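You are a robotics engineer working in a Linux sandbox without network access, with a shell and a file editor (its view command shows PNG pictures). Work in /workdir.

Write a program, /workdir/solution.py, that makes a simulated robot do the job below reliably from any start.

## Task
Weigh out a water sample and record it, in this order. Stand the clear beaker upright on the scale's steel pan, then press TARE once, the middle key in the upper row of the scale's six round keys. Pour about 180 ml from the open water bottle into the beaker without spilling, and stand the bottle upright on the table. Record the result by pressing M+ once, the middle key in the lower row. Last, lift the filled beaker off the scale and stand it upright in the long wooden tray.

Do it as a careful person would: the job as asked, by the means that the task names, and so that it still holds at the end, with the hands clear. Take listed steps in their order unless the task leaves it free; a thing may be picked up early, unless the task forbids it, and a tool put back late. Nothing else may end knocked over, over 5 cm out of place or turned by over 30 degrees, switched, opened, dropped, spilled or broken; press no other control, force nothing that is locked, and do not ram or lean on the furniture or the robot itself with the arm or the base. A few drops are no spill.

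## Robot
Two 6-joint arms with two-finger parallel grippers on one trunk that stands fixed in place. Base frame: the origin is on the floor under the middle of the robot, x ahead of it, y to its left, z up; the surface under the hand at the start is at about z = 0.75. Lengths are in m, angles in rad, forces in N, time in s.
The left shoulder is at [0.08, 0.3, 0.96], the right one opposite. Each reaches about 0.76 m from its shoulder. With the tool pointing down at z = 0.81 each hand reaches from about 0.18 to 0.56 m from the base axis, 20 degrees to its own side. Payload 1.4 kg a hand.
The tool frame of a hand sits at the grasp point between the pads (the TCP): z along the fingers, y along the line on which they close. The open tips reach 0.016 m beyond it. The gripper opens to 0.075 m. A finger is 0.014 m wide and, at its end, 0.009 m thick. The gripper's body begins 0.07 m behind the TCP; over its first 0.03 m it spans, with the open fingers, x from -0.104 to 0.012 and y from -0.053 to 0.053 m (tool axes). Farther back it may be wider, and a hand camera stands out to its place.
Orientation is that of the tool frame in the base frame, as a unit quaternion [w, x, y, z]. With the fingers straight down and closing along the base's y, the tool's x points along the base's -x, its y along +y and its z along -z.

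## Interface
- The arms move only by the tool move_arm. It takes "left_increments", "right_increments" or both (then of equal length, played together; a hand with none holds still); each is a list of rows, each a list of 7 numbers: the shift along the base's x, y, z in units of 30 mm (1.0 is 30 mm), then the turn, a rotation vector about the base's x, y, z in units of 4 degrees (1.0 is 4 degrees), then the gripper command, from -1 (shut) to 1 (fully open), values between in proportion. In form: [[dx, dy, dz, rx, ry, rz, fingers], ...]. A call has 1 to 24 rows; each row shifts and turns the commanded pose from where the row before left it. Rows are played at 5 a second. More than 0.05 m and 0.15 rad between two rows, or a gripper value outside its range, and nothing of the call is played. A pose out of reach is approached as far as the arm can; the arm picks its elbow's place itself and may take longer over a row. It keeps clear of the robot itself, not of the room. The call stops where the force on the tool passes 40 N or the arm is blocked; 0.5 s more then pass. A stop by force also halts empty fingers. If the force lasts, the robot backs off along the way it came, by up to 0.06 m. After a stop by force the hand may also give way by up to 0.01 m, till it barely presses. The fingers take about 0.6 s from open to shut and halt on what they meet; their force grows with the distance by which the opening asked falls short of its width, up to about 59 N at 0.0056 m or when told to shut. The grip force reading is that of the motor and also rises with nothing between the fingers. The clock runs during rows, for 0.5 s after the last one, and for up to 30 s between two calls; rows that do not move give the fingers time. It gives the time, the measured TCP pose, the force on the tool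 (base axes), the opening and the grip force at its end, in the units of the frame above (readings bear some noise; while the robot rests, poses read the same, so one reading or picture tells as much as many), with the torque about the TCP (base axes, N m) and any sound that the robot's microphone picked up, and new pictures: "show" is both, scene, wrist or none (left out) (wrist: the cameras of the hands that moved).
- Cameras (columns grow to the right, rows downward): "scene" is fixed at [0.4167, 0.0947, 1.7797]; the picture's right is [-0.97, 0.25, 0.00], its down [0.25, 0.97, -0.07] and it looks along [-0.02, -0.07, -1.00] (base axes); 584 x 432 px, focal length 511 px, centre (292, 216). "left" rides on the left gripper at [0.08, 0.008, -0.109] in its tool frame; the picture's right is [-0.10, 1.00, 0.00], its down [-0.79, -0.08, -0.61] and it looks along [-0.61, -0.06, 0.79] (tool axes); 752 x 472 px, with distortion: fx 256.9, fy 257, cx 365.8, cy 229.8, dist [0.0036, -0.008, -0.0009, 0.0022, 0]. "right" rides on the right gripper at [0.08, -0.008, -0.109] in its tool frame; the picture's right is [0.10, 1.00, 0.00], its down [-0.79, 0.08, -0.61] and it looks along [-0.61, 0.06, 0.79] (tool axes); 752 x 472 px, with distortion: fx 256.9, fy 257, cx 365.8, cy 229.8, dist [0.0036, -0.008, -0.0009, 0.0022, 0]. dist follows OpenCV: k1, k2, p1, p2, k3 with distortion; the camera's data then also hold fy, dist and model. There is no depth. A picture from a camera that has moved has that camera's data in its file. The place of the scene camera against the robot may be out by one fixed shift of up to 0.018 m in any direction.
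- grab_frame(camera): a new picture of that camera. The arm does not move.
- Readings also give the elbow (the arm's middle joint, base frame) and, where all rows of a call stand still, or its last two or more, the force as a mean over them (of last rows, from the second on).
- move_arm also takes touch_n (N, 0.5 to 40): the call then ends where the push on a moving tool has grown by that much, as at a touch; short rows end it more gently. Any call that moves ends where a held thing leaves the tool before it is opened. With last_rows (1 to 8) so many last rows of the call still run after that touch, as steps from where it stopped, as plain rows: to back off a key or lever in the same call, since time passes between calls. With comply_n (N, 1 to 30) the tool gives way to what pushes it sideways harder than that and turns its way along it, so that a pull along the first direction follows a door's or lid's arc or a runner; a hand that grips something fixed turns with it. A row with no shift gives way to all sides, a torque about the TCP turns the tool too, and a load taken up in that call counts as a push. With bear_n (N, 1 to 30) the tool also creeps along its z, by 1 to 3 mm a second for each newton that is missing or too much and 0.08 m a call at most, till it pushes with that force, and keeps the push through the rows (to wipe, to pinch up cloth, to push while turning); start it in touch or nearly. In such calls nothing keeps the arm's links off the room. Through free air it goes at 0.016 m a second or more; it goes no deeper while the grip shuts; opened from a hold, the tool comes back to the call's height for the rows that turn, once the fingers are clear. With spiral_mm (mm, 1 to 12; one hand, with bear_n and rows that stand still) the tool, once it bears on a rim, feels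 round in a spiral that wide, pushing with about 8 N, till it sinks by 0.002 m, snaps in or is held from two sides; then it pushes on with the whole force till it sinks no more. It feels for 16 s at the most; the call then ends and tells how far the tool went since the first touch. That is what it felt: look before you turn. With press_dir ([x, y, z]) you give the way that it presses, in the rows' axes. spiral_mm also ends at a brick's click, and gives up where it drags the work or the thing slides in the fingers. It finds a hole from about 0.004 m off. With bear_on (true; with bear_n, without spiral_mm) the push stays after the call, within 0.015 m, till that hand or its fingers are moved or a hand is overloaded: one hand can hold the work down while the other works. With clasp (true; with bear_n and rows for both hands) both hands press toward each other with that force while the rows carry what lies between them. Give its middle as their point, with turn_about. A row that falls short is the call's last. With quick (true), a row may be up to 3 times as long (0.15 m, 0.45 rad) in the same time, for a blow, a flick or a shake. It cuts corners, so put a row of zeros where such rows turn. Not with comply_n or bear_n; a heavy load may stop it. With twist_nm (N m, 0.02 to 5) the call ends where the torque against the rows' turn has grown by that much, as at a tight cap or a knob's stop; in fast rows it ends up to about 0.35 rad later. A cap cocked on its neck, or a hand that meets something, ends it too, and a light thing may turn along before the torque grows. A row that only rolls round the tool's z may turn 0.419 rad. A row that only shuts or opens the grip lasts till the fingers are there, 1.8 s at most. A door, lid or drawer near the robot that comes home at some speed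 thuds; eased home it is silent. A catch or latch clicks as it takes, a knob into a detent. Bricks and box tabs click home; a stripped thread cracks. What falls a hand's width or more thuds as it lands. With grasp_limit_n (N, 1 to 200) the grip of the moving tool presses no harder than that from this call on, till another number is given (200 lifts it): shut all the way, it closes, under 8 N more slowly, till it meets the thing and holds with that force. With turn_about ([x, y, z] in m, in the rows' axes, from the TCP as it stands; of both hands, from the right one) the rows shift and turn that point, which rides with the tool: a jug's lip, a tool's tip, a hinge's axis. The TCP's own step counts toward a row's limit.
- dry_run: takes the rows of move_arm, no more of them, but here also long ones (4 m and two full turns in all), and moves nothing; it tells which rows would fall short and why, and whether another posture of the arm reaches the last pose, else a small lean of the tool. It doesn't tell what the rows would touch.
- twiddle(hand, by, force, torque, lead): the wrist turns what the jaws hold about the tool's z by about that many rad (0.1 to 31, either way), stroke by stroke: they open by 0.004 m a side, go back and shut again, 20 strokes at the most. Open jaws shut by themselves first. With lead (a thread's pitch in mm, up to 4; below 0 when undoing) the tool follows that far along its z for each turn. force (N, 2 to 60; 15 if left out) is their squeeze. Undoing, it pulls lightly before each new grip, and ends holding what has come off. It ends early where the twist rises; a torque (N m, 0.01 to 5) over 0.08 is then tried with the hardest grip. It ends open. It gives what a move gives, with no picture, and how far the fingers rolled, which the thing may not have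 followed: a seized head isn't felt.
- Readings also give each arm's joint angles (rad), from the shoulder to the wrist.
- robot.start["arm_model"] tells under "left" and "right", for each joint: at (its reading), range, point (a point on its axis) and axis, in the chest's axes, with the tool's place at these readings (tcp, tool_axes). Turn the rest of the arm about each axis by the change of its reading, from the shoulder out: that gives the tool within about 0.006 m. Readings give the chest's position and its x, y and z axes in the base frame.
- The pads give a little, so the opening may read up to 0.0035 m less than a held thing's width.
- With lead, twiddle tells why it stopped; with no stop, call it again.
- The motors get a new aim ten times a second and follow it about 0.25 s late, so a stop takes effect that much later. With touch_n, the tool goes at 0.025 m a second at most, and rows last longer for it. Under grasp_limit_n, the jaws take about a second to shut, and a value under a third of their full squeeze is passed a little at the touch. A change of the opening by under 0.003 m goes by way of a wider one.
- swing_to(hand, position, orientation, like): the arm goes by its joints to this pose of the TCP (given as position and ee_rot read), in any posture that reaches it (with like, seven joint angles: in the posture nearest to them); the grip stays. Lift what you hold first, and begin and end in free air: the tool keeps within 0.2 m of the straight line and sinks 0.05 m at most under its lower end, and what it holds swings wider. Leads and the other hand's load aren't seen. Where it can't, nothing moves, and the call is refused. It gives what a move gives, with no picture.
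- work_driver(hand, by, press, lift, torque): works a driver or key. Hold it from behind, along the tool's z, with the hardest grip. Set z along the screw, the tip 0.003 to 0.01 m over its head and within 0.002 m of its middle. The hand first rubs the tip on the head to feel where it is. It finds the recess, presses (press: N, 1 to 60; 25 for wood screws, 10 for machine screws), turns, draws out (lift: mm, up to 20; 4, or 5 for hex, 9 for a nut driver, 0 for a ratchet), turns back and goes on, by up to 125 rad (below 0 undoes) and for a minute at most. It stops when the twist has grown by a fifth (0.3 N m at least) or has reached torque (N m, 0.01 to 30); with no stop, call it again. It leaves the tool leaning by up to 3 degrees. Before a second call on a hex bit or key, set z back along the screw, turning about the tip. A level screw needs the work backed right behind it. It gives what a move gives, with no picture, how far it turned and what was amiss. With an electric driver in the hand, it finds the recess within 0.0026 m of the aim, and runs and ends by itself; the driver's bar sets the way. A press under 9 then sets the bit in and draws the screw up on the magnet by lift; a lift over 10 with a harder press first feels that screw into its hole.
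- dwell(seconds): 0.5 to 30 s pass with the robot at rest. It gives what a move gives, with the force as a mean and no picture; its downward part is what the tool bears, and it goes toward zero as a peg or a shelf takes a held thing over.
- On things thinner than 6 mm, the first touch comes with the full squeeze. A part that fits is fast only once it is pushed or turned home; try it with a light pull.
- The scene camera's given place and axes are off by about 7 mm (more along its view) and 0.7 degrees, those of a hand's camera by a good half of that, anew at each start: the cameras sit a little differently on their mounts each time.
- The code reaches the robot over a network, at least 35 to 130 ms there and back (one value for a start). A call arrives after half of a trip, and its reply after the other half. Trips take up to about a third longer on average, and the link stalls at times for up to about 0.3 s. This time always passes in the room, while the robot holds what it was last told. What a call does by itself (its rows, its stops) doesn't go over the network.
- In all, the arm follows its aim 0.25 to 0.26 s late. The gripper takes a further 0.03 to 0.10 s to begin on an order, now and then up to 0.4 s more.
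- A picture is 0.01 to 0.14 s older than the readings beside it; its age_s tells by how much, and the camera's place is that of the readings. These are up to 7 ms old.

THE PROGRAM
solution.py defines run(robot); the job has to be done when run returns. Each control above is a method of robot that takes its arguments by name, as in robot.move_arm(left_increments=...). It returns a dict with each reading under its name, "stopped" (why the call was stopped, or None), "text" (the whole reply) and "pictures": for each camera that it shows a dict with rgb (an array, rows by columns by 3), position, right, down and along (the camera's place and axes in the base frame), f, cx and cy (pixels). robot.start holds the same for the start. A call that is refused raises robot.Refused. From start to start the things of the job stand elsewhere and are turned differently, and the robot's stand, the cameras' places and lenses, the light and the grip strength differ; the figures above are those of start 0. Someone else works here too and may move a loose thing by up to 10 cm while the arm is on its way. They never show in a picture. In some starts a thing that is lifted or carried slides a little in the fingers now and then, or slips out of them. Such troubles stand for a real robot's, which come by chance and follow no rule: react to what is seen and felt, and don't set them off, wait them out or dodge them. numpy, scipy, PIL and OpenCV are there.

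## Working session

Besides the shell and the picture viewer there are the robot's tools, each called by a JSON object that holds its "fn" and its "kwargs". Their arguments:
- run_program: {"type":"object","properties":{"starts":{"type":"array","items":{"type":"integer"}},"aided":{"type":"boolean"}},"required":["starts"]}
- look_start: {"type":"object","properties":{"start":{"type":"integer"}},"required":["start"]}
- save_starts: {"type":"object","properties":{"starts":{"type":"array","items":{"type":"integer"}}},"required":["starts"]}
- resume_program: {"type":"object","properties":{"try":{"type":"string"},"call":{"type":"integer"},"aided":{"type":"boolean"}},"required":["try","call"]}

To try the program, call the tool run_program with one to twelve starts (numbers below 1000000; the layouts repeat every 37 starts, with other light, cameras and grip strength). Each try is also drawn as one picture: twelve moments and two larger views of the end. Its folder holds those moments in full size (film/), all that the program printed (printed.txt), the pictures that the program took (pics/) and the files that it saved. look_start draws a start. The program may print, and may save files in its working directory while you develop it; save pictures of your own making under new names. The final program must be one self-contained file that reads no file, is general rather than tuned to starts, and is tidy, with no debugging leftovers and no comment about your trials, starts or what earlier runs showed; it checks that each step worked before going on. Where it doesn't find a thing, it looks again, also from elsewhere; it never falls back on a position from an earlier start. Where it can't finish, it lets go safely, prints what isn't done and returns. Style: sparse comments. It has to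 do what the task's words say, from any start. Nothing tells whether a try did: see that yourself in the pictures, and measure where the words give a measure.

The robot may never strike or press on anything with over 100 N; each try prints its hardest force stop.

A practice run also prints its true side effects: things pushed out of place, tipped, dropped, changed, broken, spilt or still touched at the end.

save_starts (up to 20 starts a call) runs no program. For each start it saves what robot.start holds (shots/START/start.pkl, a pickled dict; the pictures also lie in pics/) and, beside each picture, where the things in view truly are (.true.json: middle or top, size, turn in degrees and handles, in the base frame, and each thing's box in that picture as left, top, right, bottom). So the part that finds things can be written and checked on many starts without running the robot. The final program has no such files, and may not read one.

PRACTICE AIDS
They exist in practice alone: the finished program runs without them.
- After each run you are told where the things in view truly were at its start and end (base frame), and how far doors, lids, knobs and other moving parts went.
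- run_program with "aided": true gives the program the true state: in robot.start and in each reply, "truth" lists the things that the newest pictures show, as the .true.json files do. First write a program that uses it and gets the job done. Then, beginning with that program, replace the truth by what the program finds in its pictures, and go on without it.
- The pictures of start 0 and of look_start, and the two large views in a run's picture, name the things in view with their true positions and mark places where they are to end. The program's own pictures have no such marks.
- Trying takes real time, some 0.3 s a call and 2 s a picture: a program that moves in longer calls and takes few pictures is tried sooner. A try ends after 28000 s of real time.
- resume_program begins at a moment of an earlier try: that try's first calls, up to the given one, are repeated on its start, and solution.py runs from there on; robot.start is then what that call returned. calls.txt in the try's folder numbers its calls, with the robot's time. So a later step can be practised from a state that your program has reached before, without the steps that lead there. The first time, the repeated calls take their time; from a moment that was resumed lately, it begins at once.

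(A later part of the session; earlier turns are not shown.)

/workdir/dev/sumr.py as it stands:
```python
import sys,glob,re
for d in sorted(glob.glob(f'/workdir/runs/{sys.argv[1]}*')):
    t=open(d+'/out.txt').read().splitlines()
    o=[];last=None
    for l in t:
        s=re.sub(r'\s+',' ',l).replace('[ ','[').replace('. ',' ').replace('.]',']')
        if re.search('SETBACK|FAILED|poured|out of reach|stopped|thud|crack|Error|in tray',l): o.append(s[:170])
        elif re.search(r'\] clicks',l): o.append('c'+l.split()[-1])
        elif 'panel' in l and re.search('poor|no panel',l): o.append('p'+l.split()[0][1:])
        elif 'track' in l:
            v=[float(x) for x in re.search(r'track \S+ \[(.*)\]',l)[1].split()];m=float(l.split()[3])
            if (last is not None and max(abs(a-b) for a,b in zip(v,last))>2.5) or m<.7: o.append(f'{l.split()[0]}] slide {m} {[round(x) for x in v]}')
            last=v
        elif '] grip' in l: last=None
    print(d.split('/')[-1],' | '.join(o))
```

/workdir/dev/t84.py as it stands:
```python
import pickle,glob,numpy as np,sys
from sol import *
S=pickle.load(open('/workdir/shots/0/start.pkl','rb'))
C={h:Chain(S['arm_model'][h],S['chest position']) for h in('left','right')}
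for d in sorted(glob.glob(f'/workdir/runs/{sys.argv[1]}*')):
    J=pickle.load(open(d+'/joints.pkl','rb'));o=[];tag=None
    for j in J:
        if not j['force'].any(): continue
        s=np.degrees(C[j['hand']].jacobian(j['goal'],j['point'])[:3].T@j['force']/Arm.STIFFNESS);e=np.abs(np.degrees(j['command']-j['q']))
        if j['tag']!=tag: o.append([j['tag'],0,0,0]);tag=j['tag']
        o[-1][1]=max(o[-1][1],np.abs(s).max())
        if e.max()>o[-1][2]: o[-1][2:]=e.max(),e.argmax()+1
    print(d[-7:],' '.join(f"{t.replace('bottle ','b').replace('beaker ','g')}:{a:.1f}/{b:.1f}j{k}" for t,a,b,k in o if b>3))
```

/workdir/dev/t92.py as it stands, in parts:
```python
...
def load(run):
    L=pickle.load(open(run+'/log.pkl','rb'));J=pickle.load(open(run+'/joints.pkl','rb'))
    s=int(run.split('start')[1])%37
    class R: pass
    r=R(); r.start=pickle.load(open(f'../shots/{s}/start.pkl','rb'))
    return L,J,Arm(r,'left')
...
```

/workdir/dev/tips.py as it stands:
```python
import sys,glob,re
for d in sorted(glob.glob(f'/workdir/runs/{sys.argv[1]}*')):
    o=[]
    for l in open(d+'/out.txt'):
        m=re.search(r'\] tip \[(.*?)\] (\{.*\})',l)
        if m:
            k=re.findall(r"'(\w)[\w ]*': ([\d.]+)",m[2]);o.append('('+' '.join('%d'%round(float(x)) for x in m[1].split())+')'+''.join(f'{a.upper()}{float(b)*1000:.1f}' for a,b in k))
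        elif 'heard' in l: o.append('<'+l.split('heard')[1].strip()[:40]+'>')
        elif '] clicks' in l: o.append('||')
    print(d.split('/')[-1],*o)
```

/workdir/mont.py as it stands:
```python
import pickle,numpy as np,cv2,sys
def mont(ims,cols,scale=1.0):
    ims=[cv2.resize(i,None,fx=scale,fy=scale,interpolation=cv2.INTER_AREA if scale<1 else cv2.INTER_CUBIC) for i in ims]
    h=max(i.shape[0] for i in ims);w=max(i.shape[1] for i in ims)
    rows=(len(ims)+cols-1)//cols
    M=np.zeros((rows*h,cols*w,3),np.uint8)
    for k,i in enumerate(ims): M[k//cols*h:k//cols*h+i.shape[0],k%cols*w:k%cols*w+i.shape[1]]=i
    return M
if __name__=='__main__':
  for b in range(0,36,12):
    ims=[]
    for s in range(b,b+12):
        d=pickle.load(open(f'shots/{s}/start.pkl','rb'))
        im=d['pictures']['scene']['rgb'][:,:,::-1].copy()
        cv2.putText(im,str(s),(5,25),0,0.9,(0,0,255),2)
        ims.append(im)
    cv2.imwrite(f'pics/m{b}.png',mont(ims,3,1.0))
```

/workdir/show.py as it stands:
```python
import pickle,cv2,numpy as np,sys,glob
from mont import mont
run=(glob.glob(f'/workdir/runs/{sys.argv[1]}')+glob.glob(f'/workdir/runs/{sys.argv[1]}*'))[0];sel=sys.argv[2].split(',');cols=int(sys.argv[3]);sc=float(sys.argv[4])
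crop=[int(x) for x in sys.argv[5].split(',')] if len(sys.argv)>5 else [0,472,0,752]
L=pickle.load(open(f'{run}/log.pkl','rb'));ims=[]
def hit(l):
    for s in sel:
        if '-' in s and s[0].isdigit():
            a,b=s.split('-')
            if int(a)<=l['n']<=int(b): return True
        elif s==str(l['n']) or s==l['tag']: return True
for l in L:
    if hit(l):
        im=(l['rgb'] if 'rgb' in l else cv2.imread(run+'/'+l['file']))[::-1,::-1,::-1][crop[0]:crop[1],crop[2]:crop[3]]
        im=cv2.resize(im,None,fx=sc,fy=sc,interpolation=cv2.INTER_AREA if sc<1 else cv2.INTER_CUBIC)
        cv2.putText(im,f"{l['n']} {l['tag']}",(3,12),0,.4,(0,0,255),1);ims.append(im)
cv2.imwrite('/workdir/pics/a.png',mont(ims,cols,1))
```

```bash
cd /workdir/dev; python sumr.py 027; python tips.py 027; python t94.py 027; python t84.py 027; grep -n -B6 -A3 SETBACK ../runs/027_start68/out.txt | cut -c1-170
```

```text
027_start52 p22 | c1 | [175 236s] poured 177 | c1 | [254 359s] in tray [-14.68 -7.46 0.5 ]
027_start63 p22 | c1 | [179 245s] poured 177 | c1 | [257 369s] in tray [-2.22 6.73 -1 ]
027_start65 p22 | c1 | [118 193s] l 9 at [591 388 955] err [-10.9 -4.4 -28.9] [-1.1 5.8 0.1] gap 0.0588 F [0.1, 0.7, -0.4] stops so far: 1 stopped in row 9 (left hand): the arm was blocked; the | [119 194s] SETBACK the left arm did not get there (stopped in row 9 (left hand): the arm was blocked; the commanded pose is now the measured one) | [211 286s] poured 173 | c1 | [286 402s] in tray [-5.98 2.55 0 ]
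027_start68 p22 | c1 | [182 245s] poured 180 | c1 | [230 327s] SETBACK the beaker is not where it was | [251 369s] SETBACK the beaker is not where it was | [280 431s] SETBACK the beaker is not where it was | [337 529s] in tray [-16.05 -2.58 0.5 ]
027_start69 p22 | c1 | [177 245s] poured 179 | c1 | [266 384s] in tray [-13.77 0.12 1 ]
027_start71 p22 | [43] slide 0.91 [5, 0, 1, 0, 1, 0] | c1 | [119] slide 0.93 [5, 0, 2, 0, 0, 0] | [148] slide 0.86 [3, 0, 3, 0, -1, 0] | [171 243s] poured 177 | [174] slide 0.86 [8, 0, 5, 0, -1, 0] | c1 | [247 364s] in tray [-3.81 2.11 0 ]
027_start52 (8 6 30) (2 0 7) (2 -3 4) <: click> (0 -3 2)T0.7 || (2 2 33) (1 -1 14) (1 -1 6) <: click> (-2 -1 2)M0.5 ||
027_start63 (2 5 28) (3 1 16) (3 0 12) (2 -2 4) (2 0 1)T0.4 <: click> (2 0 0)T1.2 || (2 4 31) (0 0 16) (2 1 11) (1 0 5) <: click> (0 1 0)M1.1 ||
027_start65 (1 3 29) (1 1 16) (2 0 11) (1 -2 4) <: click> (1 -2 2)T1.1 || (0 1 26) (1 0 18) (1 -1 10) (1 0 5) <: click stops so far: 1> (0 -3 2)M1.1 ||
027_start68 (-2 2 28) (1 0 18) (2 1 12) (3 0 4) <: click> (5 -1 2)T1.0 || (0 3 32) (2 0 17) (2 0 12) (1 -1 4) <: click> (3 -1 2)M1.2 ||
027_start69 (-3 1 27) (2 0 16) (1 1 12) (2 0 4) <: click> (3 1 2)T1.2 || (0 2 31) (2 1 16) (2 1 12) (4 3 6) (-2 0 30) (-1 -1 17) (-1 -3 9) (0 -1 6) <: click> (0 -3 2)M0.5 ||
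027_start71 (2 3 30) (2 1 16) (2 1 11) (2 0 4) <: click> (3 2 2)T1.0 || (1 3 32) (2 1 18) (2 0 11) (4 1 5) <: click> (4 1 1)M0.9 ||
027_start52 lip [ 7. 12. 37.] 68/0:33 70/0:31 72/0:31 74/0:31 77/0:32 79/1:32 82/20:32 78/178:30 78/177:30
027_start63 lip [ 9.  9. 37.] 67/0:33 69/0:32 72/0:31 74/0:31 77/0:30 79/1:30 81/21:31 78/177:30 78/177:30
027_start65 lip [13.  5. 38.] 67/0:31 69/0:29 72/0:29 74/0:30 76/0:29 79/0:29 81/20:29 82/34:30 83/46:31 84/61:31 84/75:31 85/90:30 86/106:31 86/119:31 87/133:32 87/145:32 87/153:32 87/163:32 78/174:26 78/173:26
027_start68 lip [ 8. -2. 35.] 66/0:29 69/0:30 71/0:29 74/0:30 76/0:30 79/0:29 81/18:31 78/180:28 78/180:28
027_start69 lip [ 8.  3. 35.] 67/0:31 69/0:32 71/0:33 74/0:32 77/0:32 79/1:31 81/22:32 82/36:33 83/51:33 84/69:33 85/82:33 85/97:34 86/110:34 86/125:34 87/137:35 87/147:35 87/156:35 88/166:35 78/179:30 78/179:30
027_start71 lip [ 3. 11. 33.] 68/0:34 69/0:35 72/0:34 74/0:33 77/0:32 79/1:32 83/36:32 78/177:31 78/177:31
start52 blift:4.6/4.1j4 bdown:4.6/5.0j4 blift:4.9/4.4j4 pour:2.4/3.2j5 untilt:2.9/3.1j4 bdown:2.9/3.5j4 glift:3.4/3.7j4 gdown:3.4/3.9j4
start63 blift:4.8/4.5j4 bdown:4.8/5.1j4 blift:5.0/5.1j4 pour:2.6/3.2j5 untilt:3.0/3.5j4 bdown:3.0/3.5j4 glift:2.8/3.3j4 gdown:2.8/3.1j4
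start65 blift:5.3/4.8j4 bdown:5.3/4.7j4 blift:5.3/9.3j4 let go:5.0/4.8j4 bdown:5.3/4.5j4 blift:5.3/4.7j4 pour:2.7/3.3j5 bdown:3.2/3.6j4
start68 blift:4.8/3.7j4 bdown:4.8/4.3j4 blift:5.0/4.0j4 glift:3.5/3.8j4 gdown:3.5/4.0j4
start69 blift:4.9/4.2j4 bdown:4.9/4.4j4 blift:5.1/4.6j4 pour:2.5/3.4j5 untilt:3.1/3.5j4 bdown:3.1/3.6j4 glift:2.6/3.7j4 gdown:2.6/3.6j4
start71 blift:4.6/4.3j4 bdown:4.8/4.6j4 blift:4.9/4.7j4 pour:2.7/3.3j5 untilt:2.9/3.5j4 bdown:2.9/3.8j4 gdown:3.0/3.5j4
314-[226 321s] == beaker stage 2
315-[227 325s]    r 9 at [533 154 953] err [-1.2  0.6  2.1] [-0.1 -0.  -0.1] gap 0.075 F [-0.2, 0.8, 3.3]
316-[228 325s] FOUND beaker near [586. 201. 855.] match 0.4 error [-1.1 -0.7  1.2]
317-[228 325s] == beaker stage 3
318-[229 327s]    r 4 at [550 168 944] err [-0.1  1.1  2.5] [ 0.1 -0.2 -0.3] gap 0.075 F [-4.3, -3.2, 0.2]
319-[230 327s] FOUND beaker near [587. 201. 855.] match 0.32 error [-0.6 -0.7  1.2]
320:[230 327s] SETBACK the beaker is not where it was
321-[230 327s] == let go
322-[231 329s]    r 6 at [550 168 944] err [-0.   1.1  2.5] [ 0.2 -0.3 -0.3] gap 0.075 F [-4.3, -4.4, 0.0]
323-[232 331s]    r 4 at [550 168 944] err [-0.2  0.2  0.6] [ 0.1  0.  -0.1] gap 0.075 F [-1.9, -1.5, 0.0]
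--
342-[247 363s] == beaker stage 2
343-[248 367s]    r 7 at [535 155 951] err [-1.6  0.6  0.7] [-0.2  0.  -0.2] gap 0.075 F [-0.5, 0.3, 2.0]
344-[249 367s] FOUND beaker near [587. 201. 855.] match 0.38 error [-0.1 -1.2  1.2]
345-[249 367s] == beaker stage 3
346-[250 369s]    r 4 at [550 166 942] err [-0.8 -0.5  0.6] [ 0.2 -0.3 -0.3] gap 0.075 F [-4.5, -4.4, 0.7]
347-[251 369s] FOUND beaker near [587. 201. 854.] match 0.32 error [-0.1 -0.7  0.2]
348:[251 369s] SETBACK the beaker is not where it was
349-[251 369s] == let go
350-[252 372s]    r 6 at [550 166 942] err [-0.7 -0.5  0.7] [ 0.2 -0.3 -0.3] gap 0.075 F [-4.4, -3.4, 1.0]
351-[253 373s]    r 4 at [550 166 943] err [-0.2  0.4  1. ] [ 0.2 -0.2 -0.1] gap 0.075 F [-0.8, 1.3, 1.1]
--
379-[276 425s] == beaker stage 2
380-[277 429s]    r 9 at [535 150 951] err [-0.6 -0.6  0.9] [-0.3  0.1 -0.5] gap 0.075 F [-0.5, 0.2, 2.1]
381-[278 429s] FOUND beaker near [587. 201. 855.] match 0.39 error [-0.2 -1.   0.9]
382-[278 429s] == beaker stage 3
383-[279 431s]    r 4 at [551 167 943] err [0.  0.6 2. ] [ 0.1 -0.4 -0.4] gap 0.075 F [-3.7, -3.9, 0.2]
384-[280 431s] FOUND beaker near [586. 201. 855.] match 0.32 error [-0.7 -0.5  0.9]
385:[280 431s] SETBACK the beaker is not where it was
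386-[280 431s] == let go
387-[281 433s]    r 6 at [551 167 943] err [0.1 0.5 2. ] [ 0.1 -0.4 -0.4] gap 0.075 F [-4.0, -4.1, 0.6]
388-[282 435s]    r 4 at [550 168 944] err [-0.6  0.8  0.6] [0.1 0.  0.1] gap 0.075 F [-2.2, -1.3, 0.7]
```

```bash
cd /workdir/dev; sed -n 40,75p ../runs/027_start65/out.txt | cut -c1-220; grep "POUR\|poured\|display" ../runs/027_start65/out.txt | tail -24 | cut -c1-120
```

```text
[30 78s] grip -30 70 0.088
[31 81s]    l 5 at [391 -46 845] err [-0.7 -0.2  0. ] [-0.   0.1 -0.1] gap 0.0748 F [-3.5, 3.9, 3.7]
[32 83s]    l 7 at [424 -65 846] err [-0.7  0.   1. ] [-0.3  0.1  0. ] gap 0.0748 F [-2.3, 3.0, 0.8]
[34 85s]    l 5 at [424 -65 844] err [-0.5  0.2 -0.6] [0.1 0.3 0.1] gap 0.0594 F [-1.5, 1.6, 1.0]
[35 85s] HELD bottle [422. -61. 751.] tilt 0 slide in tool [5.6 2.6 1.8] fresh
[35 85s] == bottle lift
[36 87s]    l 7 at [425 -66 871] err [ 1.  -0.9  2. ] [-0.6 -0.1 -0.2] gap 0.0593 F [1.1, -1.4, -6.4]
[37 87s] track 0.98 [0. 0. 0. 0. 0. 0.]
[37 87s] HELD bottle [422. -62. 774.] tilt 1 slide in tool [9.9 1.4 1.6] fresh
[38 90s]    l 9 at [425 -66 979] err [ 1.2 -1.  -0.1] [-0.3  0.1 -0.2] gap 0.0593 F [0.6, 0.5, -7.0]
[39 90s] track 0.97 [0. 0. 0. 0. 0. 0.]
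[39 90s] HELD bottle [423. -62. 882.] tilt 1 slide in tool [9.6 2.  2.2] fresh
[40 96s]    l 23 at [586 343 984] err [-16.5 -50.3   4.9] [ 0.3 -1.2 -3.6] gap 0.0594 F [-5.9, -1.6, -4.0]
[41 98s]    l 7 at [604 393 985] err [ 2.2 -0.5  5.4] [ 0.1 -0.8 -0.3] gap 0.0594 F [-3.9, -1.1, -4.0]
[42 98s] track 0.91 [0. 0. 0. 0. 0. 0.]
[42 98s] HELD bottle [596. 389. 891.] tilt 1 slide in tool [ 7.6 -3.3 -2.5] fresh
[42 98s] == bottle down
[43 101s]    l 14 at [603 394 860] err [0.3 0.9 2.5] [ 0.2 -0.3 -0.3] gap 0.0593 F [0.9, 0.1, -5.4]
[43 101s] HELD bottle [595. 391. 767.] tilt 0 slide in tool [ 6.5 -2.8 -2.2] fresh
[44 104s]    l 9 at [605 394 844] err [2.2 1.1 8.6] [ 0.5 -1.2 -0.2] gap 0.0593 F [-3.3, -1.0, -4.6]
[45 106s]    l 9 at [604 393 840] err [2.  0.1 4.9] [ 0.5 -1.  -0.1] gap 0.0593 F [-0.8, -0.2, 3.3]
[45 106s] HELD bottle [598. 391. 751.] tilt 1 slide in tool [ 2.5 -1.8 -2. ] fresh
[46 108s]    l 4 at [605 393 841] err [ 0.5 -0.3  1.5] [ 0.  -0.2  0. ] gap 0.0593 F [-1.8, -0.9, -0.7]
[47 109s]    l 5 at [605 393 842] err [ 0.7 -0.1  1.7] [ 0.  -0.3  0. ] gap 0.075 F [-0.5, 0.7, 0.3]
[47 109s] == bottle stage 3
[48 111s]    l 6 at [549 393 845] err [-1.5 -0.5 -2.4] [-0.1  0.5  0.2] gap 0.075 F [4.4, 0.0, -3.7]
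[49 111s] FOUND bottle near [599. 394. 754.] match 0.54 error [-1.5  3.2  3.9]
[49 111s] == bottle in
[49 111s] grip 0 70 0.088
[50 113s]    l 4 at [564 394 842] err [0.5 0.2 0.2] [ 0.  -0.1  0. ] gap 0.075 F [-3.6, 0.4, 2.0]
[51 115s]    l 7 at [602 395 844] err [0.4 0.8 2.1] [ 0.4 -0.3  0.1] gap 0.075 F [-4.2, -0.5, 1.2]
[53 117s]    l 5 at [602 393 842] err [ 0.7 -1.6  0.1] [-0.3  0.2  0.1] gap 0.0588 F [-2.7, 0.0, 0.4]
[54 117s] HELD bottle [600. 391. 751.] tilt 0 slide in tool [ 2.2 -1.2  2.4] fresh
[54 117s] == beaker stage 0
[55 120s]    r 9 at [ 467 -109  966] err [-0.1  1.1 -0.1] [-0.  -0.  -0.1] gap 0.0751 F [-7.4, -4.6, -3.3]
[56 120s] FOUND beaker wide [585. -55. 745.] match 0.76 error [ 0.7  1.9 -5.1]
[189 274s] POUR 274.3 tilt 84.0 grams 46 flow 12.6 83 [ 2.8  0.4 -0.1] {}
[191 275s] display '0061' 1 0.06 3.29 -0.02
[191 275s] POUR 275.2 tilt 84.7 grams 61 flow 15.4 84 [ 2.7  0.4 -0.5] {}
[193 276s] display '0075' 1 0.06 3.44 0.02
[193 276s] POUR 276.1 tilt 85.3 grams 75 flow 15.5 84 [ 3.3  0.1 -0.1] {}
[195 277s] display '0090' 1 0.07 3.73 0.01
[195 277s] POUR 277.0 tilt 86.0 grams 90 flow 16.3 85 [ 2.4  0.3 -0.5] {}
[197 278s] display '0106' 1 0.06 4.16 -0.05
[197 278s] POUR 277.9 tilt 86.6 grams 106 flow 17.3 86 [3.  0.6 0.2] {}
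[199 279s] display '0119' 1 0.07 3.91 -0.0
[199 279s] POUR 278.8 tilt 87.2 grams 119 flow 15.3 86 [ 2.9  0.1 -0.2] {}
[201 280s] display '0133' 1 0.07 3.55 -0.05
[201 280s] POUR 279.7 tilt 87.6 grams 133 flow 15.5 87 [2.9 0.9 0.6] {}
[203 281s] display '0145' 1 0.06 3.04 -0.0
[203 281s] POUR 280.7 tilt 87.9 grams 145 flow 13.0 87 [2.9 0.  0.4] {}
[205 282s] display '0153' 1 0.07 3.55 -0.01
[205 282s] POUR 281.6 tilt 88.2 grams 153 flow 10.1 87 [3.2 0.6 0.3] {}
[207 282s] display '0163' 1 0.06 4.17 -0.01
[207 282s] POUR 282.4 tilt 88.3 grams 163 flow 11.8 87 [3.2 0.7 0.2] {}
[209 284s] display '0174' 1 0.08 3.94 -0.05
[211 286s] display '0173' 1 0.08 3.46 -0.03
[211 286s] poured 173
[227 311s] display '0173' 1 0.07 3.93 -0.11
[229 315s] display '0173' 1 0.06 4.14 -0.11
```

```bash
cd /workdir/dev; awk '/^\[11[3-9] |^\[12[0-9] |^\[13[0-9] /' ../runs/027_start65/out.txt | cut -c1-200; python - <<'E'
import pickle,numpy as np
np.set_printoptions(precision=2,suppress=True,linewidth=200)
J=pickle.load(open('../runs/027_start65/joints.pkl','rb'))
for j in J:
    if j['hand']=='left' and (35<j['n']<44 or 113<j['n']<140): print(j['n'],j['tag'],'q',j['q'],'cmd-q',np.degrees(j['command']-j['q']),'way',j['way'],j['rows'])
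E
```

```text
[113 184s] display '0000' 1 0.08 3.75 -0.06
[115 187s] display '0000' 1 0.1 3.53 -0.04
[115 187s] == bottle lift
[116 189s]    l 7 at [603 392 866] err [ 1.1 -0.6 -0.7] [ 0.  -0.1  0.3] gap 0.0588 F [2.0, -0.3, -9.2]
[117 189s] track 0.99 [0. 0. 0. 0. 0. 0.]
[117 189s] HELD bottle [603. 388. 770.] tilt 1 slide in tool [ 6.2 -3.2  5.6] fresh
[118 193s]    l 9 at [591 388 955] err [-10.9  -4.4 -28.9] [-1.1  5.8  0.1] gap 0.0588 F [0.1, 0.7, -0.4] stops so far: 1 stopped in row 9 (left hand): the arm was blocked; the commanded pose is now t
[119 194s] SETBACK the left arm did not get there (stopped in row 9 (left hand): the arm was blocked; the commanded pose is now the measured one)
[119 194s] == let go
[120 196s]    l 6 at [592 388 957] err [0.4 0.2 1.1] [ 0.  -0.3 -0.1] gap 0.0588 F [-1.7, 1.0, -4.6] stops so far: 1
[120 196s] == bottle down
[121 198s]    l 11 at [602 392 863] err [ 0.4 -0.3  1.3] [-0.2 -0.2  0.1] gap 0.0588 F [-0.7, -0.5, -1.5] stops so far: 1
[121 198s] HELD bottle [603. 389. 769.] tilt 1 slide in tool [ 4.1 -2.5  5.5] fresh
[122 201s]    l 9 at [603 392 844] err [ 0.5 -0.9  3.9] [-0.2 -0.5 -0.2] gap 0.0588 F [-0.2, -0.8, -0.8] stops so far: 1
[123 203s]    l 9 at [602 392 841] err [ 0.3 -0.3  1.2] [ 0.1 -0.5 -0.2] gap 0.0588 F [-0.1, -0.8, 2.8] stops so far: 1
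[123 203s] HELD bottle [604. 388. 750.] tilt 1 slide in tool [ 0.7 -3.4  5.6] fresh
[124 204s]    l 4 at [603 392 842] err [ 0.5 -0.5  1.2] [-0.1 -0.2 -0.2] gap 0.0588 F [0.0, -0.9, 0.9] stops so far: 1
[125 206s]    l 5 at [603 391 842] err [ 0.5 -0.8  1.2] [-0.1 -0.2 -0.2] gap 0.0747 F [-0.8, -0.4, -0.7] stops so far: 1
[126 208s]    l 4 at [603 391 842] err [ 0.2 -0.8 -0.1] [ 0.1  0.  -0.1] gap 0.0747 F [0.6, -0.7, 1.6] stops so far: 1
[127 209s]    l 5 at [603 391 842] err [ 0.2 -0.8 -0.1] [ 0.1  0.  -0.1] gap 0.0747 F [0.4, 0.4, 0.5] stops so far: 1
[127 209s] == withdraw
[128 211s]    l 8 at [556 390 864] err [-2.  -1.  -3.3] [-0.4  0.6 -0.3] gap 0.0747 F [4.0, 0.8, -1.9] stops so far: 1
[129 213s]    l 7 at [ 524  391 1013] err [ 0.9 -0.6 -1.8] [-0.   0.4  0. ] gap 0.0747 F [-2.5, 0.0, -2.6] stops so far: 1
[130 217s]    r 15 at [ 380 -299 1011] err [ 0.5  1.1 -4.1] [ 0.3 -0.2  0.3] gap 0.0002 F [0.3, 0.7, -1.9] stops so far: 1
[130 217s] == bottle stage 0
[131 219s]    l 5 at [ 440  393 1017] err [ 0.1  0.8 -1.6] [ 0.3  0.1 -0. ] gap 0.0747 F [4.1, 0.4, 0.7] stops so far: 1
[132 219s] FOUND bottle wide [606. 392. 746.] match 0.58 error [ 0.9  3.5 -3.1]
[132 219s] == bottle stage 1
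[133 222s]    l 5 at [466 392 947] err [ 0.3 -0.2  0.7] [-0.1 -0.1 -0.2] gap 0.0747 F [0.8, -0.4, 2.3] stops so far: 1
[134 222s] FOUND bottle wide [607. 391. 748.] match 0.61 error [ 2.4  3.  -1.6]
[134 222s] == bottle stage 2
[135 225s]    l 8 at [514 389 884] err [-3.1 -2.2 -3.6] [-0.1  0.3 -0.2] gap 0.0747 F [-0.6, -0.3, 2.1] stops so far: 1
[136 225s] FOUND bottle near [606. 388. 751.] match 0.68 error [ 1.4 -0.   1.4]
[136 225s] == bottle stage 3
[137 228s]    l 6 at [553 389 849] err [-1.3  0.9 -0.2] [0.1 0.1 0.1] gap 0.0747 F [-3.6, 0.4, 2.1] stops so far: 1
[138 228s] FOUND bottle near [603. 388. 752.] match 0.56 error [-2.1 -0.   2.9]
[138 228s] == bottle in
[138 228s] grip 0 70 0.088
[139 230s]    l 4 at [567 389 841] err [-0.6  1.   0.4] [ 0.2 -0.1 -0.1] gap 0.0747 F [-3.5, -0.4, 2.0] stops so far: 1
36 bottle lift q [ 0.89  0.51  2.16 -0.83  1.86  0.12] cmd-q [-0.   -2.1  -1.61 -4.43  0.44  0.11] way [-0.93 -1.   -1.    1.   -0.96  0.75] 7
38 bottle lift q [ 0.89  0.25  2.   -0.4   1.86  0.12] cmd-q [-0.   -2.39 -1.58 -4.79  0.43  0.12] way [-0.93 -1.   -1.    1.   -0.96  0.75] 9
40 bottle lift q [-0.11  0.26  1.99 -0.44  1.39 -0.07] cmd-q [-0.19 -1.07 -1.6  -3.94 -0.46 -0.18] way [-1.  1. -1.  1. -1. -1.] 23
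41 bottle lift q [-0.2   0.35  1.87 -0.39  1.36 -0.08] cmd-q [-0.23 -0.92 -1.39 -4.82 -0.31 -0.28] way [-1.  1. -1.  1. -1. -1.] 7
43 bottle down q [-0.21  0.62  2.03 -0.82  1.35 -0.08] cmd-q [ 0.03 -0.82 -0.71 -4.68  0.12  0.05] way [-0.81  1.    1.   -1.   -0.28 -0.73] 14
116 bottle lift q [-0.22  0.61  2.02 -0.79  1.33 -0.08] cmd-q [-0.17 -2.5  -1.5  -4.79 -0.35  0.04] way [ 0.16 -1.   -1.    1.    1.    1.  ] 7
118 bottle lift q [-0.21  0.36  1.87 -0.29  1.33 -0.09] cmd-q [-0.33 -3.43 -2.23 -9.31 -0.45  0.25] way [ 0.16 -1.   -1.    1.    1.    1.  ] 9
120 let go q [-0.21  0.36  1.87 -0.29  1.33 -0.09] cmd-q [ 0.05 -1.56 -1.34 -4.76 -0.19  0.07] way [0. 0. 0. 0. 0. 0.] 6
121 bottle down q [-0.22  0.62  2.02 -0.81  1.33 -0.08] cmd-q [-0.21 -0.97 -0.76 -4.54 -0.47 -0.05] way [-1.    1.    1.   -1.   -0.73  1.  ] 11
122 bottle down q [-0.22  0.68  2.03 -0.88  1.32 -0.08] cmd-q [-0.21 -0.62 -0.83 -4.53 -0.22  0.  ] way [-1.    1.    1.   -1.   -0.73  1.  ] 9
123 bottle down q [-0.22  0.68  2.03 -0.89  1.32 -0.08] cmd-q [-0.19  1.06  0.56  1.87 -0.01  0.26] way [-1.    1.    1.   -1.   -0.73  1.  ] 9
124 bottle down q [-0.22  0.68  2.03 -0.89  1.32 -0.08] cmd-q [ 0.03  0.08  0.06  0.01  0.29 -0.08] way [0. 0. 0. 0. 0. 0.] 4
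125 bottle down q [-0.22  0.68  2.03 -0.89  1.32 -0.08] cmd-q [-0.01  0.08  0.04  0.02  0.25 -0.09] way [0. 0. 0. 0. 0. 0.] 5
126 bottle down q [-0.22  0.68  2.03 -0.89  1.32 -0.08] cmd-q [-0.1  -0.02  0.02  0.01 -0.02  0.07] way [0. 0. 0. 0. 0. 0.] 4
127 bottle down q [-0.22  0.68  2.03 -0.89  1.32 -0.08] cmd-q [-0.1  -0.02  0.02  0.01 -0.02  0.07] way [0. 0. 0. 0. 0. 0.] 5
128 withdraw q [-0.25  0.5   2.24 -0.9   1.28 -0.09] cmd-q [-0.1  -0.73  0.24 -0.5   0.09 -0.33] way [-1.   -1.    1.   -0.76 -1.   -1.  ] 8
129 withdraw q [-0.24  0.18  1.68  0.33  1.35 -0.17] cmd-q [ 0.06 -0.27 -0.09 -0.    0.19 -0.32] way [ 1.    0.29 -1.    1.    1.   -1.  ] 7
131 bottle stage 0 q [-0.28  0.    1.77  0.6   1.35 -0.24] cmd-q [-0.19 -0.67  0.18  0.61  0.16 -0.02] way [-1. -1.  1.  1.  1. -1.] 5
133 bottle stage 1 q [-0.3  -0.01  2.23 -0.11  1.28 -0.19] cmd-q [-0.11  0.6   0.55 -0.36 -0.01  0.33] way [-1.  1.  1. -1. -1.  1.] 5
135 bottle stage 2 q [-0.26  0.29  2.33 -0.69  1.28 -0.13] cmd-q [ 0.07  0.58 -0.34  0.15 -0.17  0.27] way [ 1.    1.    1.   -1.   -0.72  1.  ] 8
137 bottle stage 3 q [-0.24  0.54  2.26 -0.96  1.3  -0.1 ] cmd-q [ 0.33  0.78 -0.66 -0.42  0.37  0.37] way [ 1.  1. -1. -1.  1.  1.] 6
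139 bottle in q [-0.23  0.6   2.2  -0.97  1.31 -0.1 ] cmd-q [ 0.36  0.68 -0.6  -0.12  0.54  0.55] way [ 1.    1.   -1.   -0.91  1.    1.  ] 4
```

```bash
cd /workdir; python show.py 027_start68 226,228,230,309,311 2 1.2; grep "FOUND beaker" runs/027_start68/out.txt | tail -8
```

```text
[278 429s] FOUND beaker near [587. 201. 855.] match 0.39 error [-0.2 -1.   0.9]
[280 431s] FOUND beaker near [586. 201. 855.] match 0.32 error [-0.7 -0.5  0.9]
[294 454s] FOUND beaker search [584. 200. 853.] match 0.47 error [-3.7 -2.  -1.1]
[303 480s] FOUND beaker wide [585. 202. 858.] match 0.54 error [-2.2  0.   3.9]
[305 483s] FOUND beaker wide [587. 204. 856.] match 0.46 error [-0.7  1.5  1.9]
[307 486s] FOUND beaker near [587. 201. 856.] match 0.38 error [-0.7 -1.   1.4]
[309 488s] FOUND beaker near [588. 201. 855.] match 0.34 error [ 0.3 -1.   0.9]
[337 529s] FOUND beaker wide [ 586. -142.  754.] match 0.55 error [-6.2 -1.   0.4]
```

View /workdir/pics/a.png

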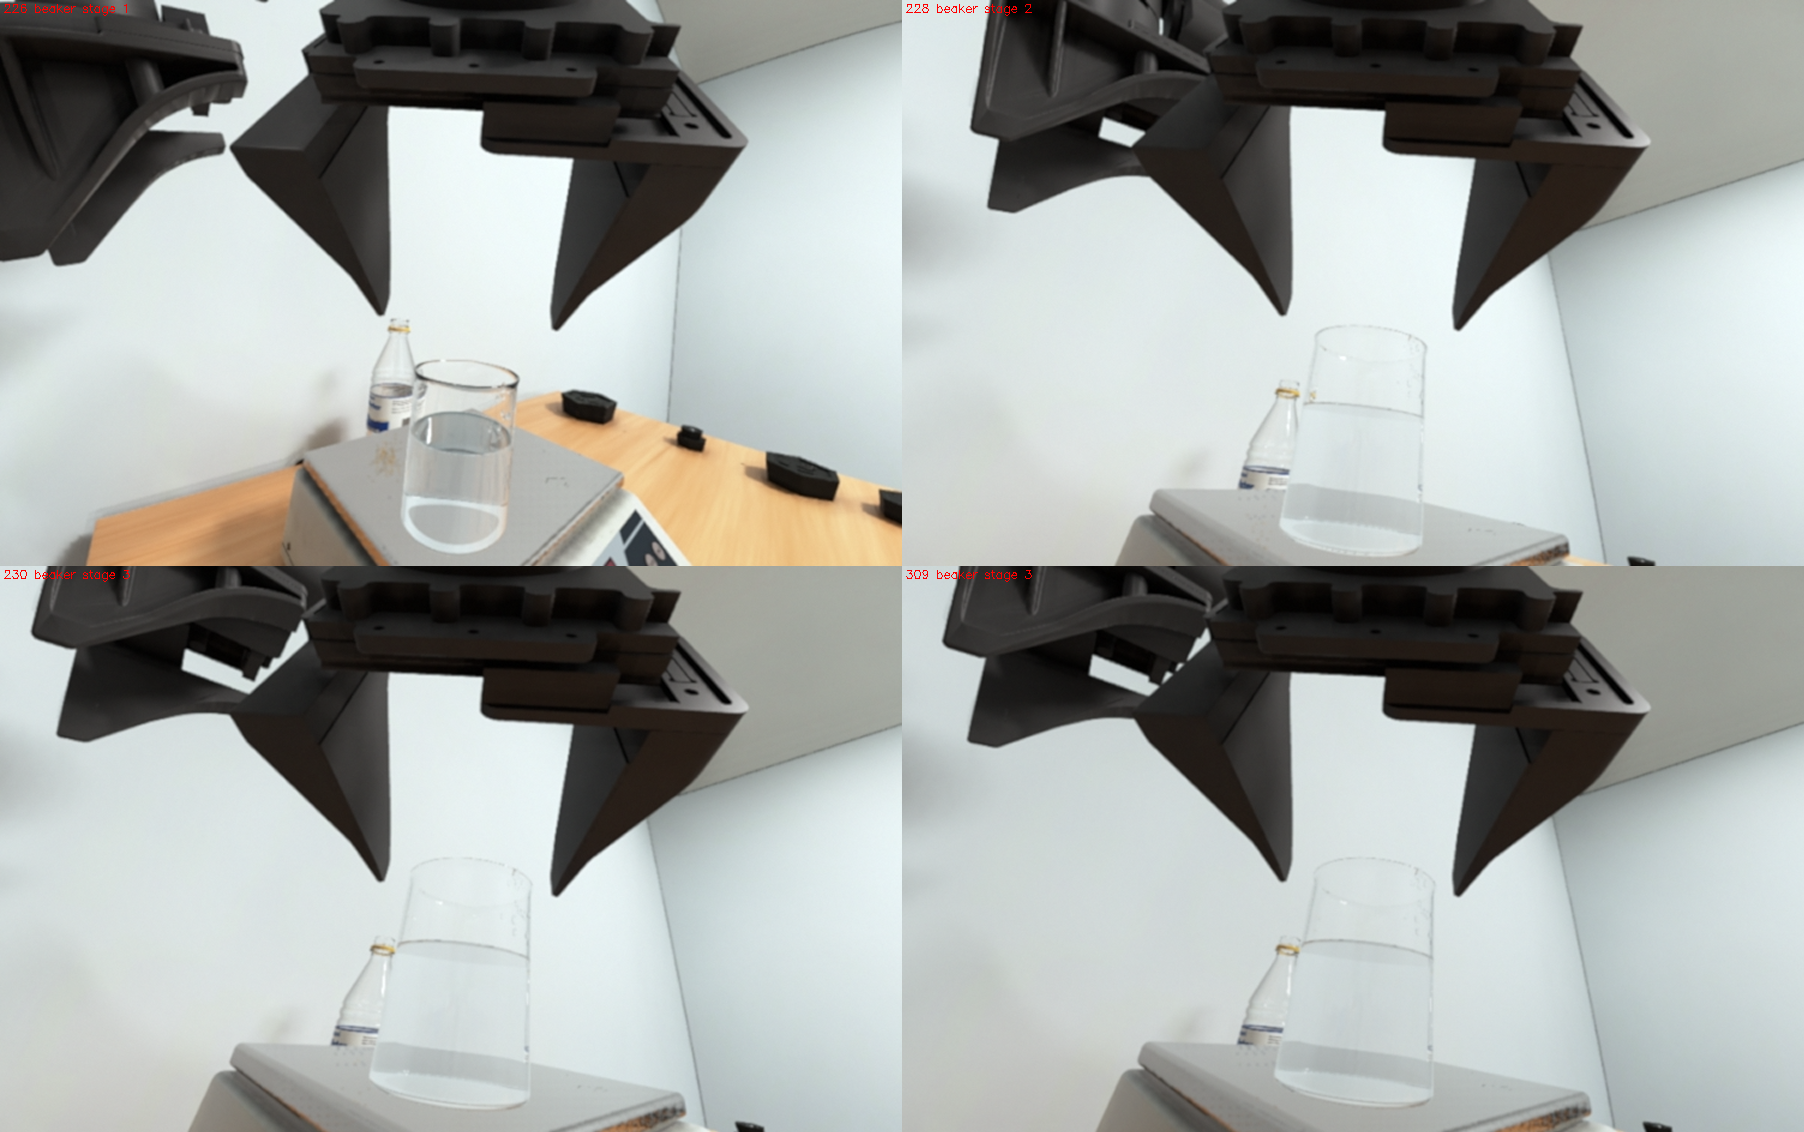

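```bash
cd /workdir/dev; grep -h "FOUND" ../runs/02[1-7]*/out.txt | awk '{k=$4" "$5; for(i=1;i<=NF;i++) if($i=="match") m=$(i+1); a[k]=a[k]" "m} END{for(k in a) print k, a[k]}' | python -c "
import sys,numpy as np
for l in sys.stdin:
    w=l.split();v=np.sort(np.array(w[2:],float));print(w[:2],len(v),v[:14],np.median(v))"; grep -h "blocked" ../runs/0[12]*/out.txt | grep -v SETBACK | cut -c1-150; ls t*.py | tr '\n' ' '; cat t84.py
```

```text
['bottle', 'near'] 86 [0.17 0.18 0.19 0.19 0.2  0.21 0.21 0.21 0.47 0.48 0.49 0.49 0.49 0.5 ] 0.59
['beaker', 'wide'] 284 [0.35 0.36 0.37 0.38 0.39 0.39 0.41 0.41 0.41 0.41 0.41 0.41 0.42 0.42] 0.53
['beaker', 'search'] 28 [0.42 0.42 0.42 0.46 0.46 0.47 0.47 0.48 0.49 0.49 0.53 0.54 0.54 0.55] 0.555
['bottle', 'wide'] 94 [0.17 0.17 0.17 0.17 0.17 0.17 0.17 0.17 0.18 0.19 0.22 0.22 0.23 0.23] 0.57
['beaker', 'near'] 76 [0.32 0.32 0.32 0.34 0.38 0.38 0.38 0.39 0.4  0.4  0.4  0.4  0.41 0.41] 0.515
['bottle', 'search'] 44 [0.1  0.11 0.11 0.11 0.11 0.12 0.12 0.12 0.12 0.12 0.13 0.13 0.13 0.13] 0.375
[44 101s]    l 13 at [591 382 841] err [-10.3  -2.4 -16.7] [-0.5  3.9 -0.2] gap 0.0608 F [0.9, 0.1, 1.7] stops so far: 1 stopped in row 13 (left hand)
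[46 107s]    l 14 at [587 380 967] err [  2.2  -0.3 -12.5] [-0.3  1.7 -0.3] gap 0.0609 F [0.5, -0.2, -1.8] stops so far: 2 stopped in row 14 (left han
[48 111s]    l 6 at [583 379 972] err [ 1.7 -0.2 -7.4] [-0.3  1.1 -0.3] gap 0.0609 F [0.0, 0.5, -1.8] stops so far: 3 stopped in row 6 (left hand): th
[50 115s]    l 6 at [580 378 971] err [ 2.2  0.3 -8.7] [-0.   0.7 -0. ] gap 0.0609 F [1.0, -0.7, -1.8] stops so far: 4 stopped in row 6 (left hand): t
[52 119s]    l 6 at [581 377 977] err [ 4.2 -0.1 -2.6] [-0.1  0.4 -0.2] gap 0.0609 F [0.1, 0.4, -1.5] stops so far: 5 stopped in row 6 (left hand): th
[54 123s]    l 6 at [582 377 973] err [ 3.   0.4 -6.5] [ 0.1  0.5 -0.2] gap 0.0609 F [0.1, 0.4, -1.6] stops so far: 6 stopped in row 6 (left hand): th
[56 127s]    l 6 at [585 377 977] err [ 6.5  1.4 -2.8] [-0.1  0.2 -0.1] gap 0.0609 F [-0.2, -0.2, -1.1] stops so far: 7 stopped in row 6 (left hand): 
[55 121s]    l 7 at [487 362 861] err [   0.8  -51.1 -154. ] [-11.   -8.9  -1.7] gap 0.075 F [-0.6, -1.8, 1.1] the left forearm leant on something, up
[54 124s]    l 7 at [509 369 859] err [   7.9  -47.2 -156.1] [ -9.4 -12.5  -1.8] gap 0.0746 F [-0.1, -1.2, 0.2] the left forearm leant on something, u
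[60 134s]    l 7 at [417 351 912] err [ -21.   -54.9 -102.7] [-10.3   7.4  -2.9] gap 0.0745 F [0.5, -0.8, 1.6] the left forearm leant on something, up
[54 121s]    l 7 at [491 356 873] err [  -8.6  -51.  -142.4] [-9.4 -4.6 -2. ] gap 0.0744 F [0.1, -0.9, 0.9] the left forearm leant on something, up to
[60 130s]    l 6 at [394 346 947] err [-28.4 -50.6 -68.2] [-7.8 11.9 -3.8] gap 0.0744 F [-0.6, -2.3, -0.8] the left forearm leant on something, up to 
[66 139s]    l 4 at [331 335 980] err [  4.  -54.4 -34.9] [-6.4 11.  -7.6] gap 0.0744 F [0.4, -3.1, 1.9] the left forearm leant on something, up to 32
[72 148s]    l 4 at [ 296  325 1001] err [ 25.1 -61.8 -14.3] [ -5.   11.7 -10.7] gap 0.0744 F [1.3, -4.7, -1.2] the left forearm leant on something, u
[54 123s]    l 7 at [522 382 865] err [  -4.3  -60.3 -150.4] [-14.1  -7.2  -1.9] gap 0.0748 F [0.1, -1.7, 1.1] the left forearm leant on something, up
[60 133s]    l 7 at [442 371 920] err [-12.4 -52.8 -94.8] [-12.3   6.9  -2.5] gap 0.0748 F [-1.1, 0.9, 1.8] the left forearm leant on something, up to
[66 142s]    l 5 at [383 365 958] err [  6.6 -51.5 -56.9] [-10.8  10.5  -4.3] gap 0.0748 F [1.2, 0.5, 1.1] the left forearm leant on something, up to 
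[72 151s]    l 4 at [338 357 984] err [ 16.7 -57.9 -30.9] [-9.4 11.9 -7.3] gap 0.0748 F [1.3, 0.3, 0.4] the left forearm leant on something, up to 33 
[54 124s]    l 7 at [553 351 879] err [   1.9  -51.9 -135.8] [-12.3  -9.4  -2. ] gap 0.0752 F [-0.6, -2.1, 0.7] the left forearm leant on something, u
[60 133s]    l 6 at [475 349 942] err [-10.  -42.8 -73.3] [-7.8  5.4 -2.4] gap 0.0753 F [0.1, -0.7, 1.0] the left forearm leant on something, up to 19
[55 121s]    l 7 at [442 331 860] err [ -24.9  -69.  -154.5] [-16.8  -2.1  -2.7] gap 0.0751 F [-0.3, -0.7, 0.5] the left forearm leant on something, u
[61 130s]    l 7 at [360 324 921] err [-14.1 -50.3 -94.2] [-13.9   9.   -2.3] gap 0.0751 F [-0.6, -1.9, 1.1] the left forearm leant on something, up t
[67 139s]    l 5 at [300 314 954] err [  4.8 -56.9 -60.9] [-13.   13.4  -6.5] gap 0.0751 F [-0.4, -1.9, 0.8] the left forearm leant on something, up t
[73 148s]    l 7 at [243 309 985] err [  1.9 -58.3 -30.3] [-21.2  10.2  -5.2] gap 0.0751 F [-1.6, -1.9, 0.8] the left forearm leant on something, up t
[53 119s]    l 7 at [479 331 871] err [  -9.1  -58.9 -144.2] [-13.5  -7.6  -2.8] gap 0.075 F [0.2, 0.0, 1.7] the left forearm leant on something, up t
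[59 128s]    l 6 at [393 316 911] err [ -19.5  -60.2 -103.7] [-13.4   8.4  -3.6] gap 0.075 F [0.4, 0.5, 1.6] the left forearm leant on something, up t
[65 137s]    l 5 at [338 307 944] err [  7.4 -58.9 -71.1] [-12.1  12.5  -6.5] gap 0.075 F [1.0, 1.1, 0.9] the left forearm leant on something, up to 3
[71 146s]    l 5 at [293 299 974] err [ 10.3 -65.  -41. ] [-11.4  15.5  -8.4] gap 0.075 F [-1.2, -2.4, 2.1] the left forearm leant on something, up to
[54 121s]    l 7 at [558 358 864] err [   5.7  -52.1 -150.5] [-12.6 -11.1  -2.3] gap 0.0748 F [0.6, 0.6, 0.6] the left forearm leant on something, up 
[60 130s]    l 7 at [479 348 911] err [  -8.9  -47.8 -103.8] [-10.8   3.9  -2.1] gap 0.0747 F [-4.6, -1.4, -0.5] the left forearm leant on something, 
[132 211s]    l 10 at [597 384 954] err [-10.3  -0.3 -30.7] [-0.9  5.8  0.4] gap 0.0609 F [0.1, -0.4, -1.6] stops so far: 1 stopped in row 10 (left ha
[166 266s]    l 10 at [599 383 948] err [-10.1  -1.6 -34.8] [-1.4  6.   0.1] gap 0.0607 F [1.1, 0.9, -2.2] stops so far: 2 stopped in row 10 (left han
[118 193s]    l 9 at [591 388 955] err [-10.9  -4.4 -28.9] [-1.1  5.8  0.1] gap 0.0588 F [0.1, 0.7, -0.4] stops so far: 1 stopped in row 9 (left hand)
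t1.py t10.py t11.py t12.py t13.py t14.py t2.py t20.py t21.py t22.py t23.py t24.py t25.py t26.py t27.py t28.py t3.py t30.py t31.py t4.py t40.py t41.py t42.py t43.py t44.py t45.py t46.py t47.py t5.py t50.py t51.py t52.py t53.py t6.py t60.py t61.py t62.py t63.py t64.py t65.py t66.py t67.py t68.py t69.py t7.py t70.py t71.py t72.py t73.py t74.py t75.py t8.py t80.py t81.py t82.py t83.py t84.py t85.py t86.py t87.py t88.py t89.py t9.py t90.py t91.py t92.py t93.py t94.py tips.py import pickle,glob,numpy as np,sys
from sol import *
S=pickle.load(open('/workdir/shots/0/start.pkl','rb'))
C={h:Chain(S['arm_model'][h],S['chest position']) for h in('left','right')}
for d in sorted(glob.glob(f'/workdir/runs/{sys.argv[1]}*')):
    J=pickle.load(open(d+'/joints.pkl','rb'));o=[];tag=None
    for j in J:
        if not j['force'].any(): continue
        s=np.degrees(C[j['hand']].jacobian(j['goal'],j['point'])[:3].T@j['force']/Arm.STIFFNESS);e=np.abs(np.degrees(j['command']-j['q']))
        if j['tag']!=tag: o.append([j['tag'],0,0,0]);tag=j['tag']
        o[-1][1]=max(o[-1][1],np.abs(s).max())
        if e.max()>o[-1][2]: o[-1][2:]=e.max(),e.argmax()+1
    print(d[-7:],' '.join(f"{t.replace('bottle ','b').replace('beaker ','g')}:{a:.1f}/{b:.1f}j{k}" for t,a,b,k in o if b>3))
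```

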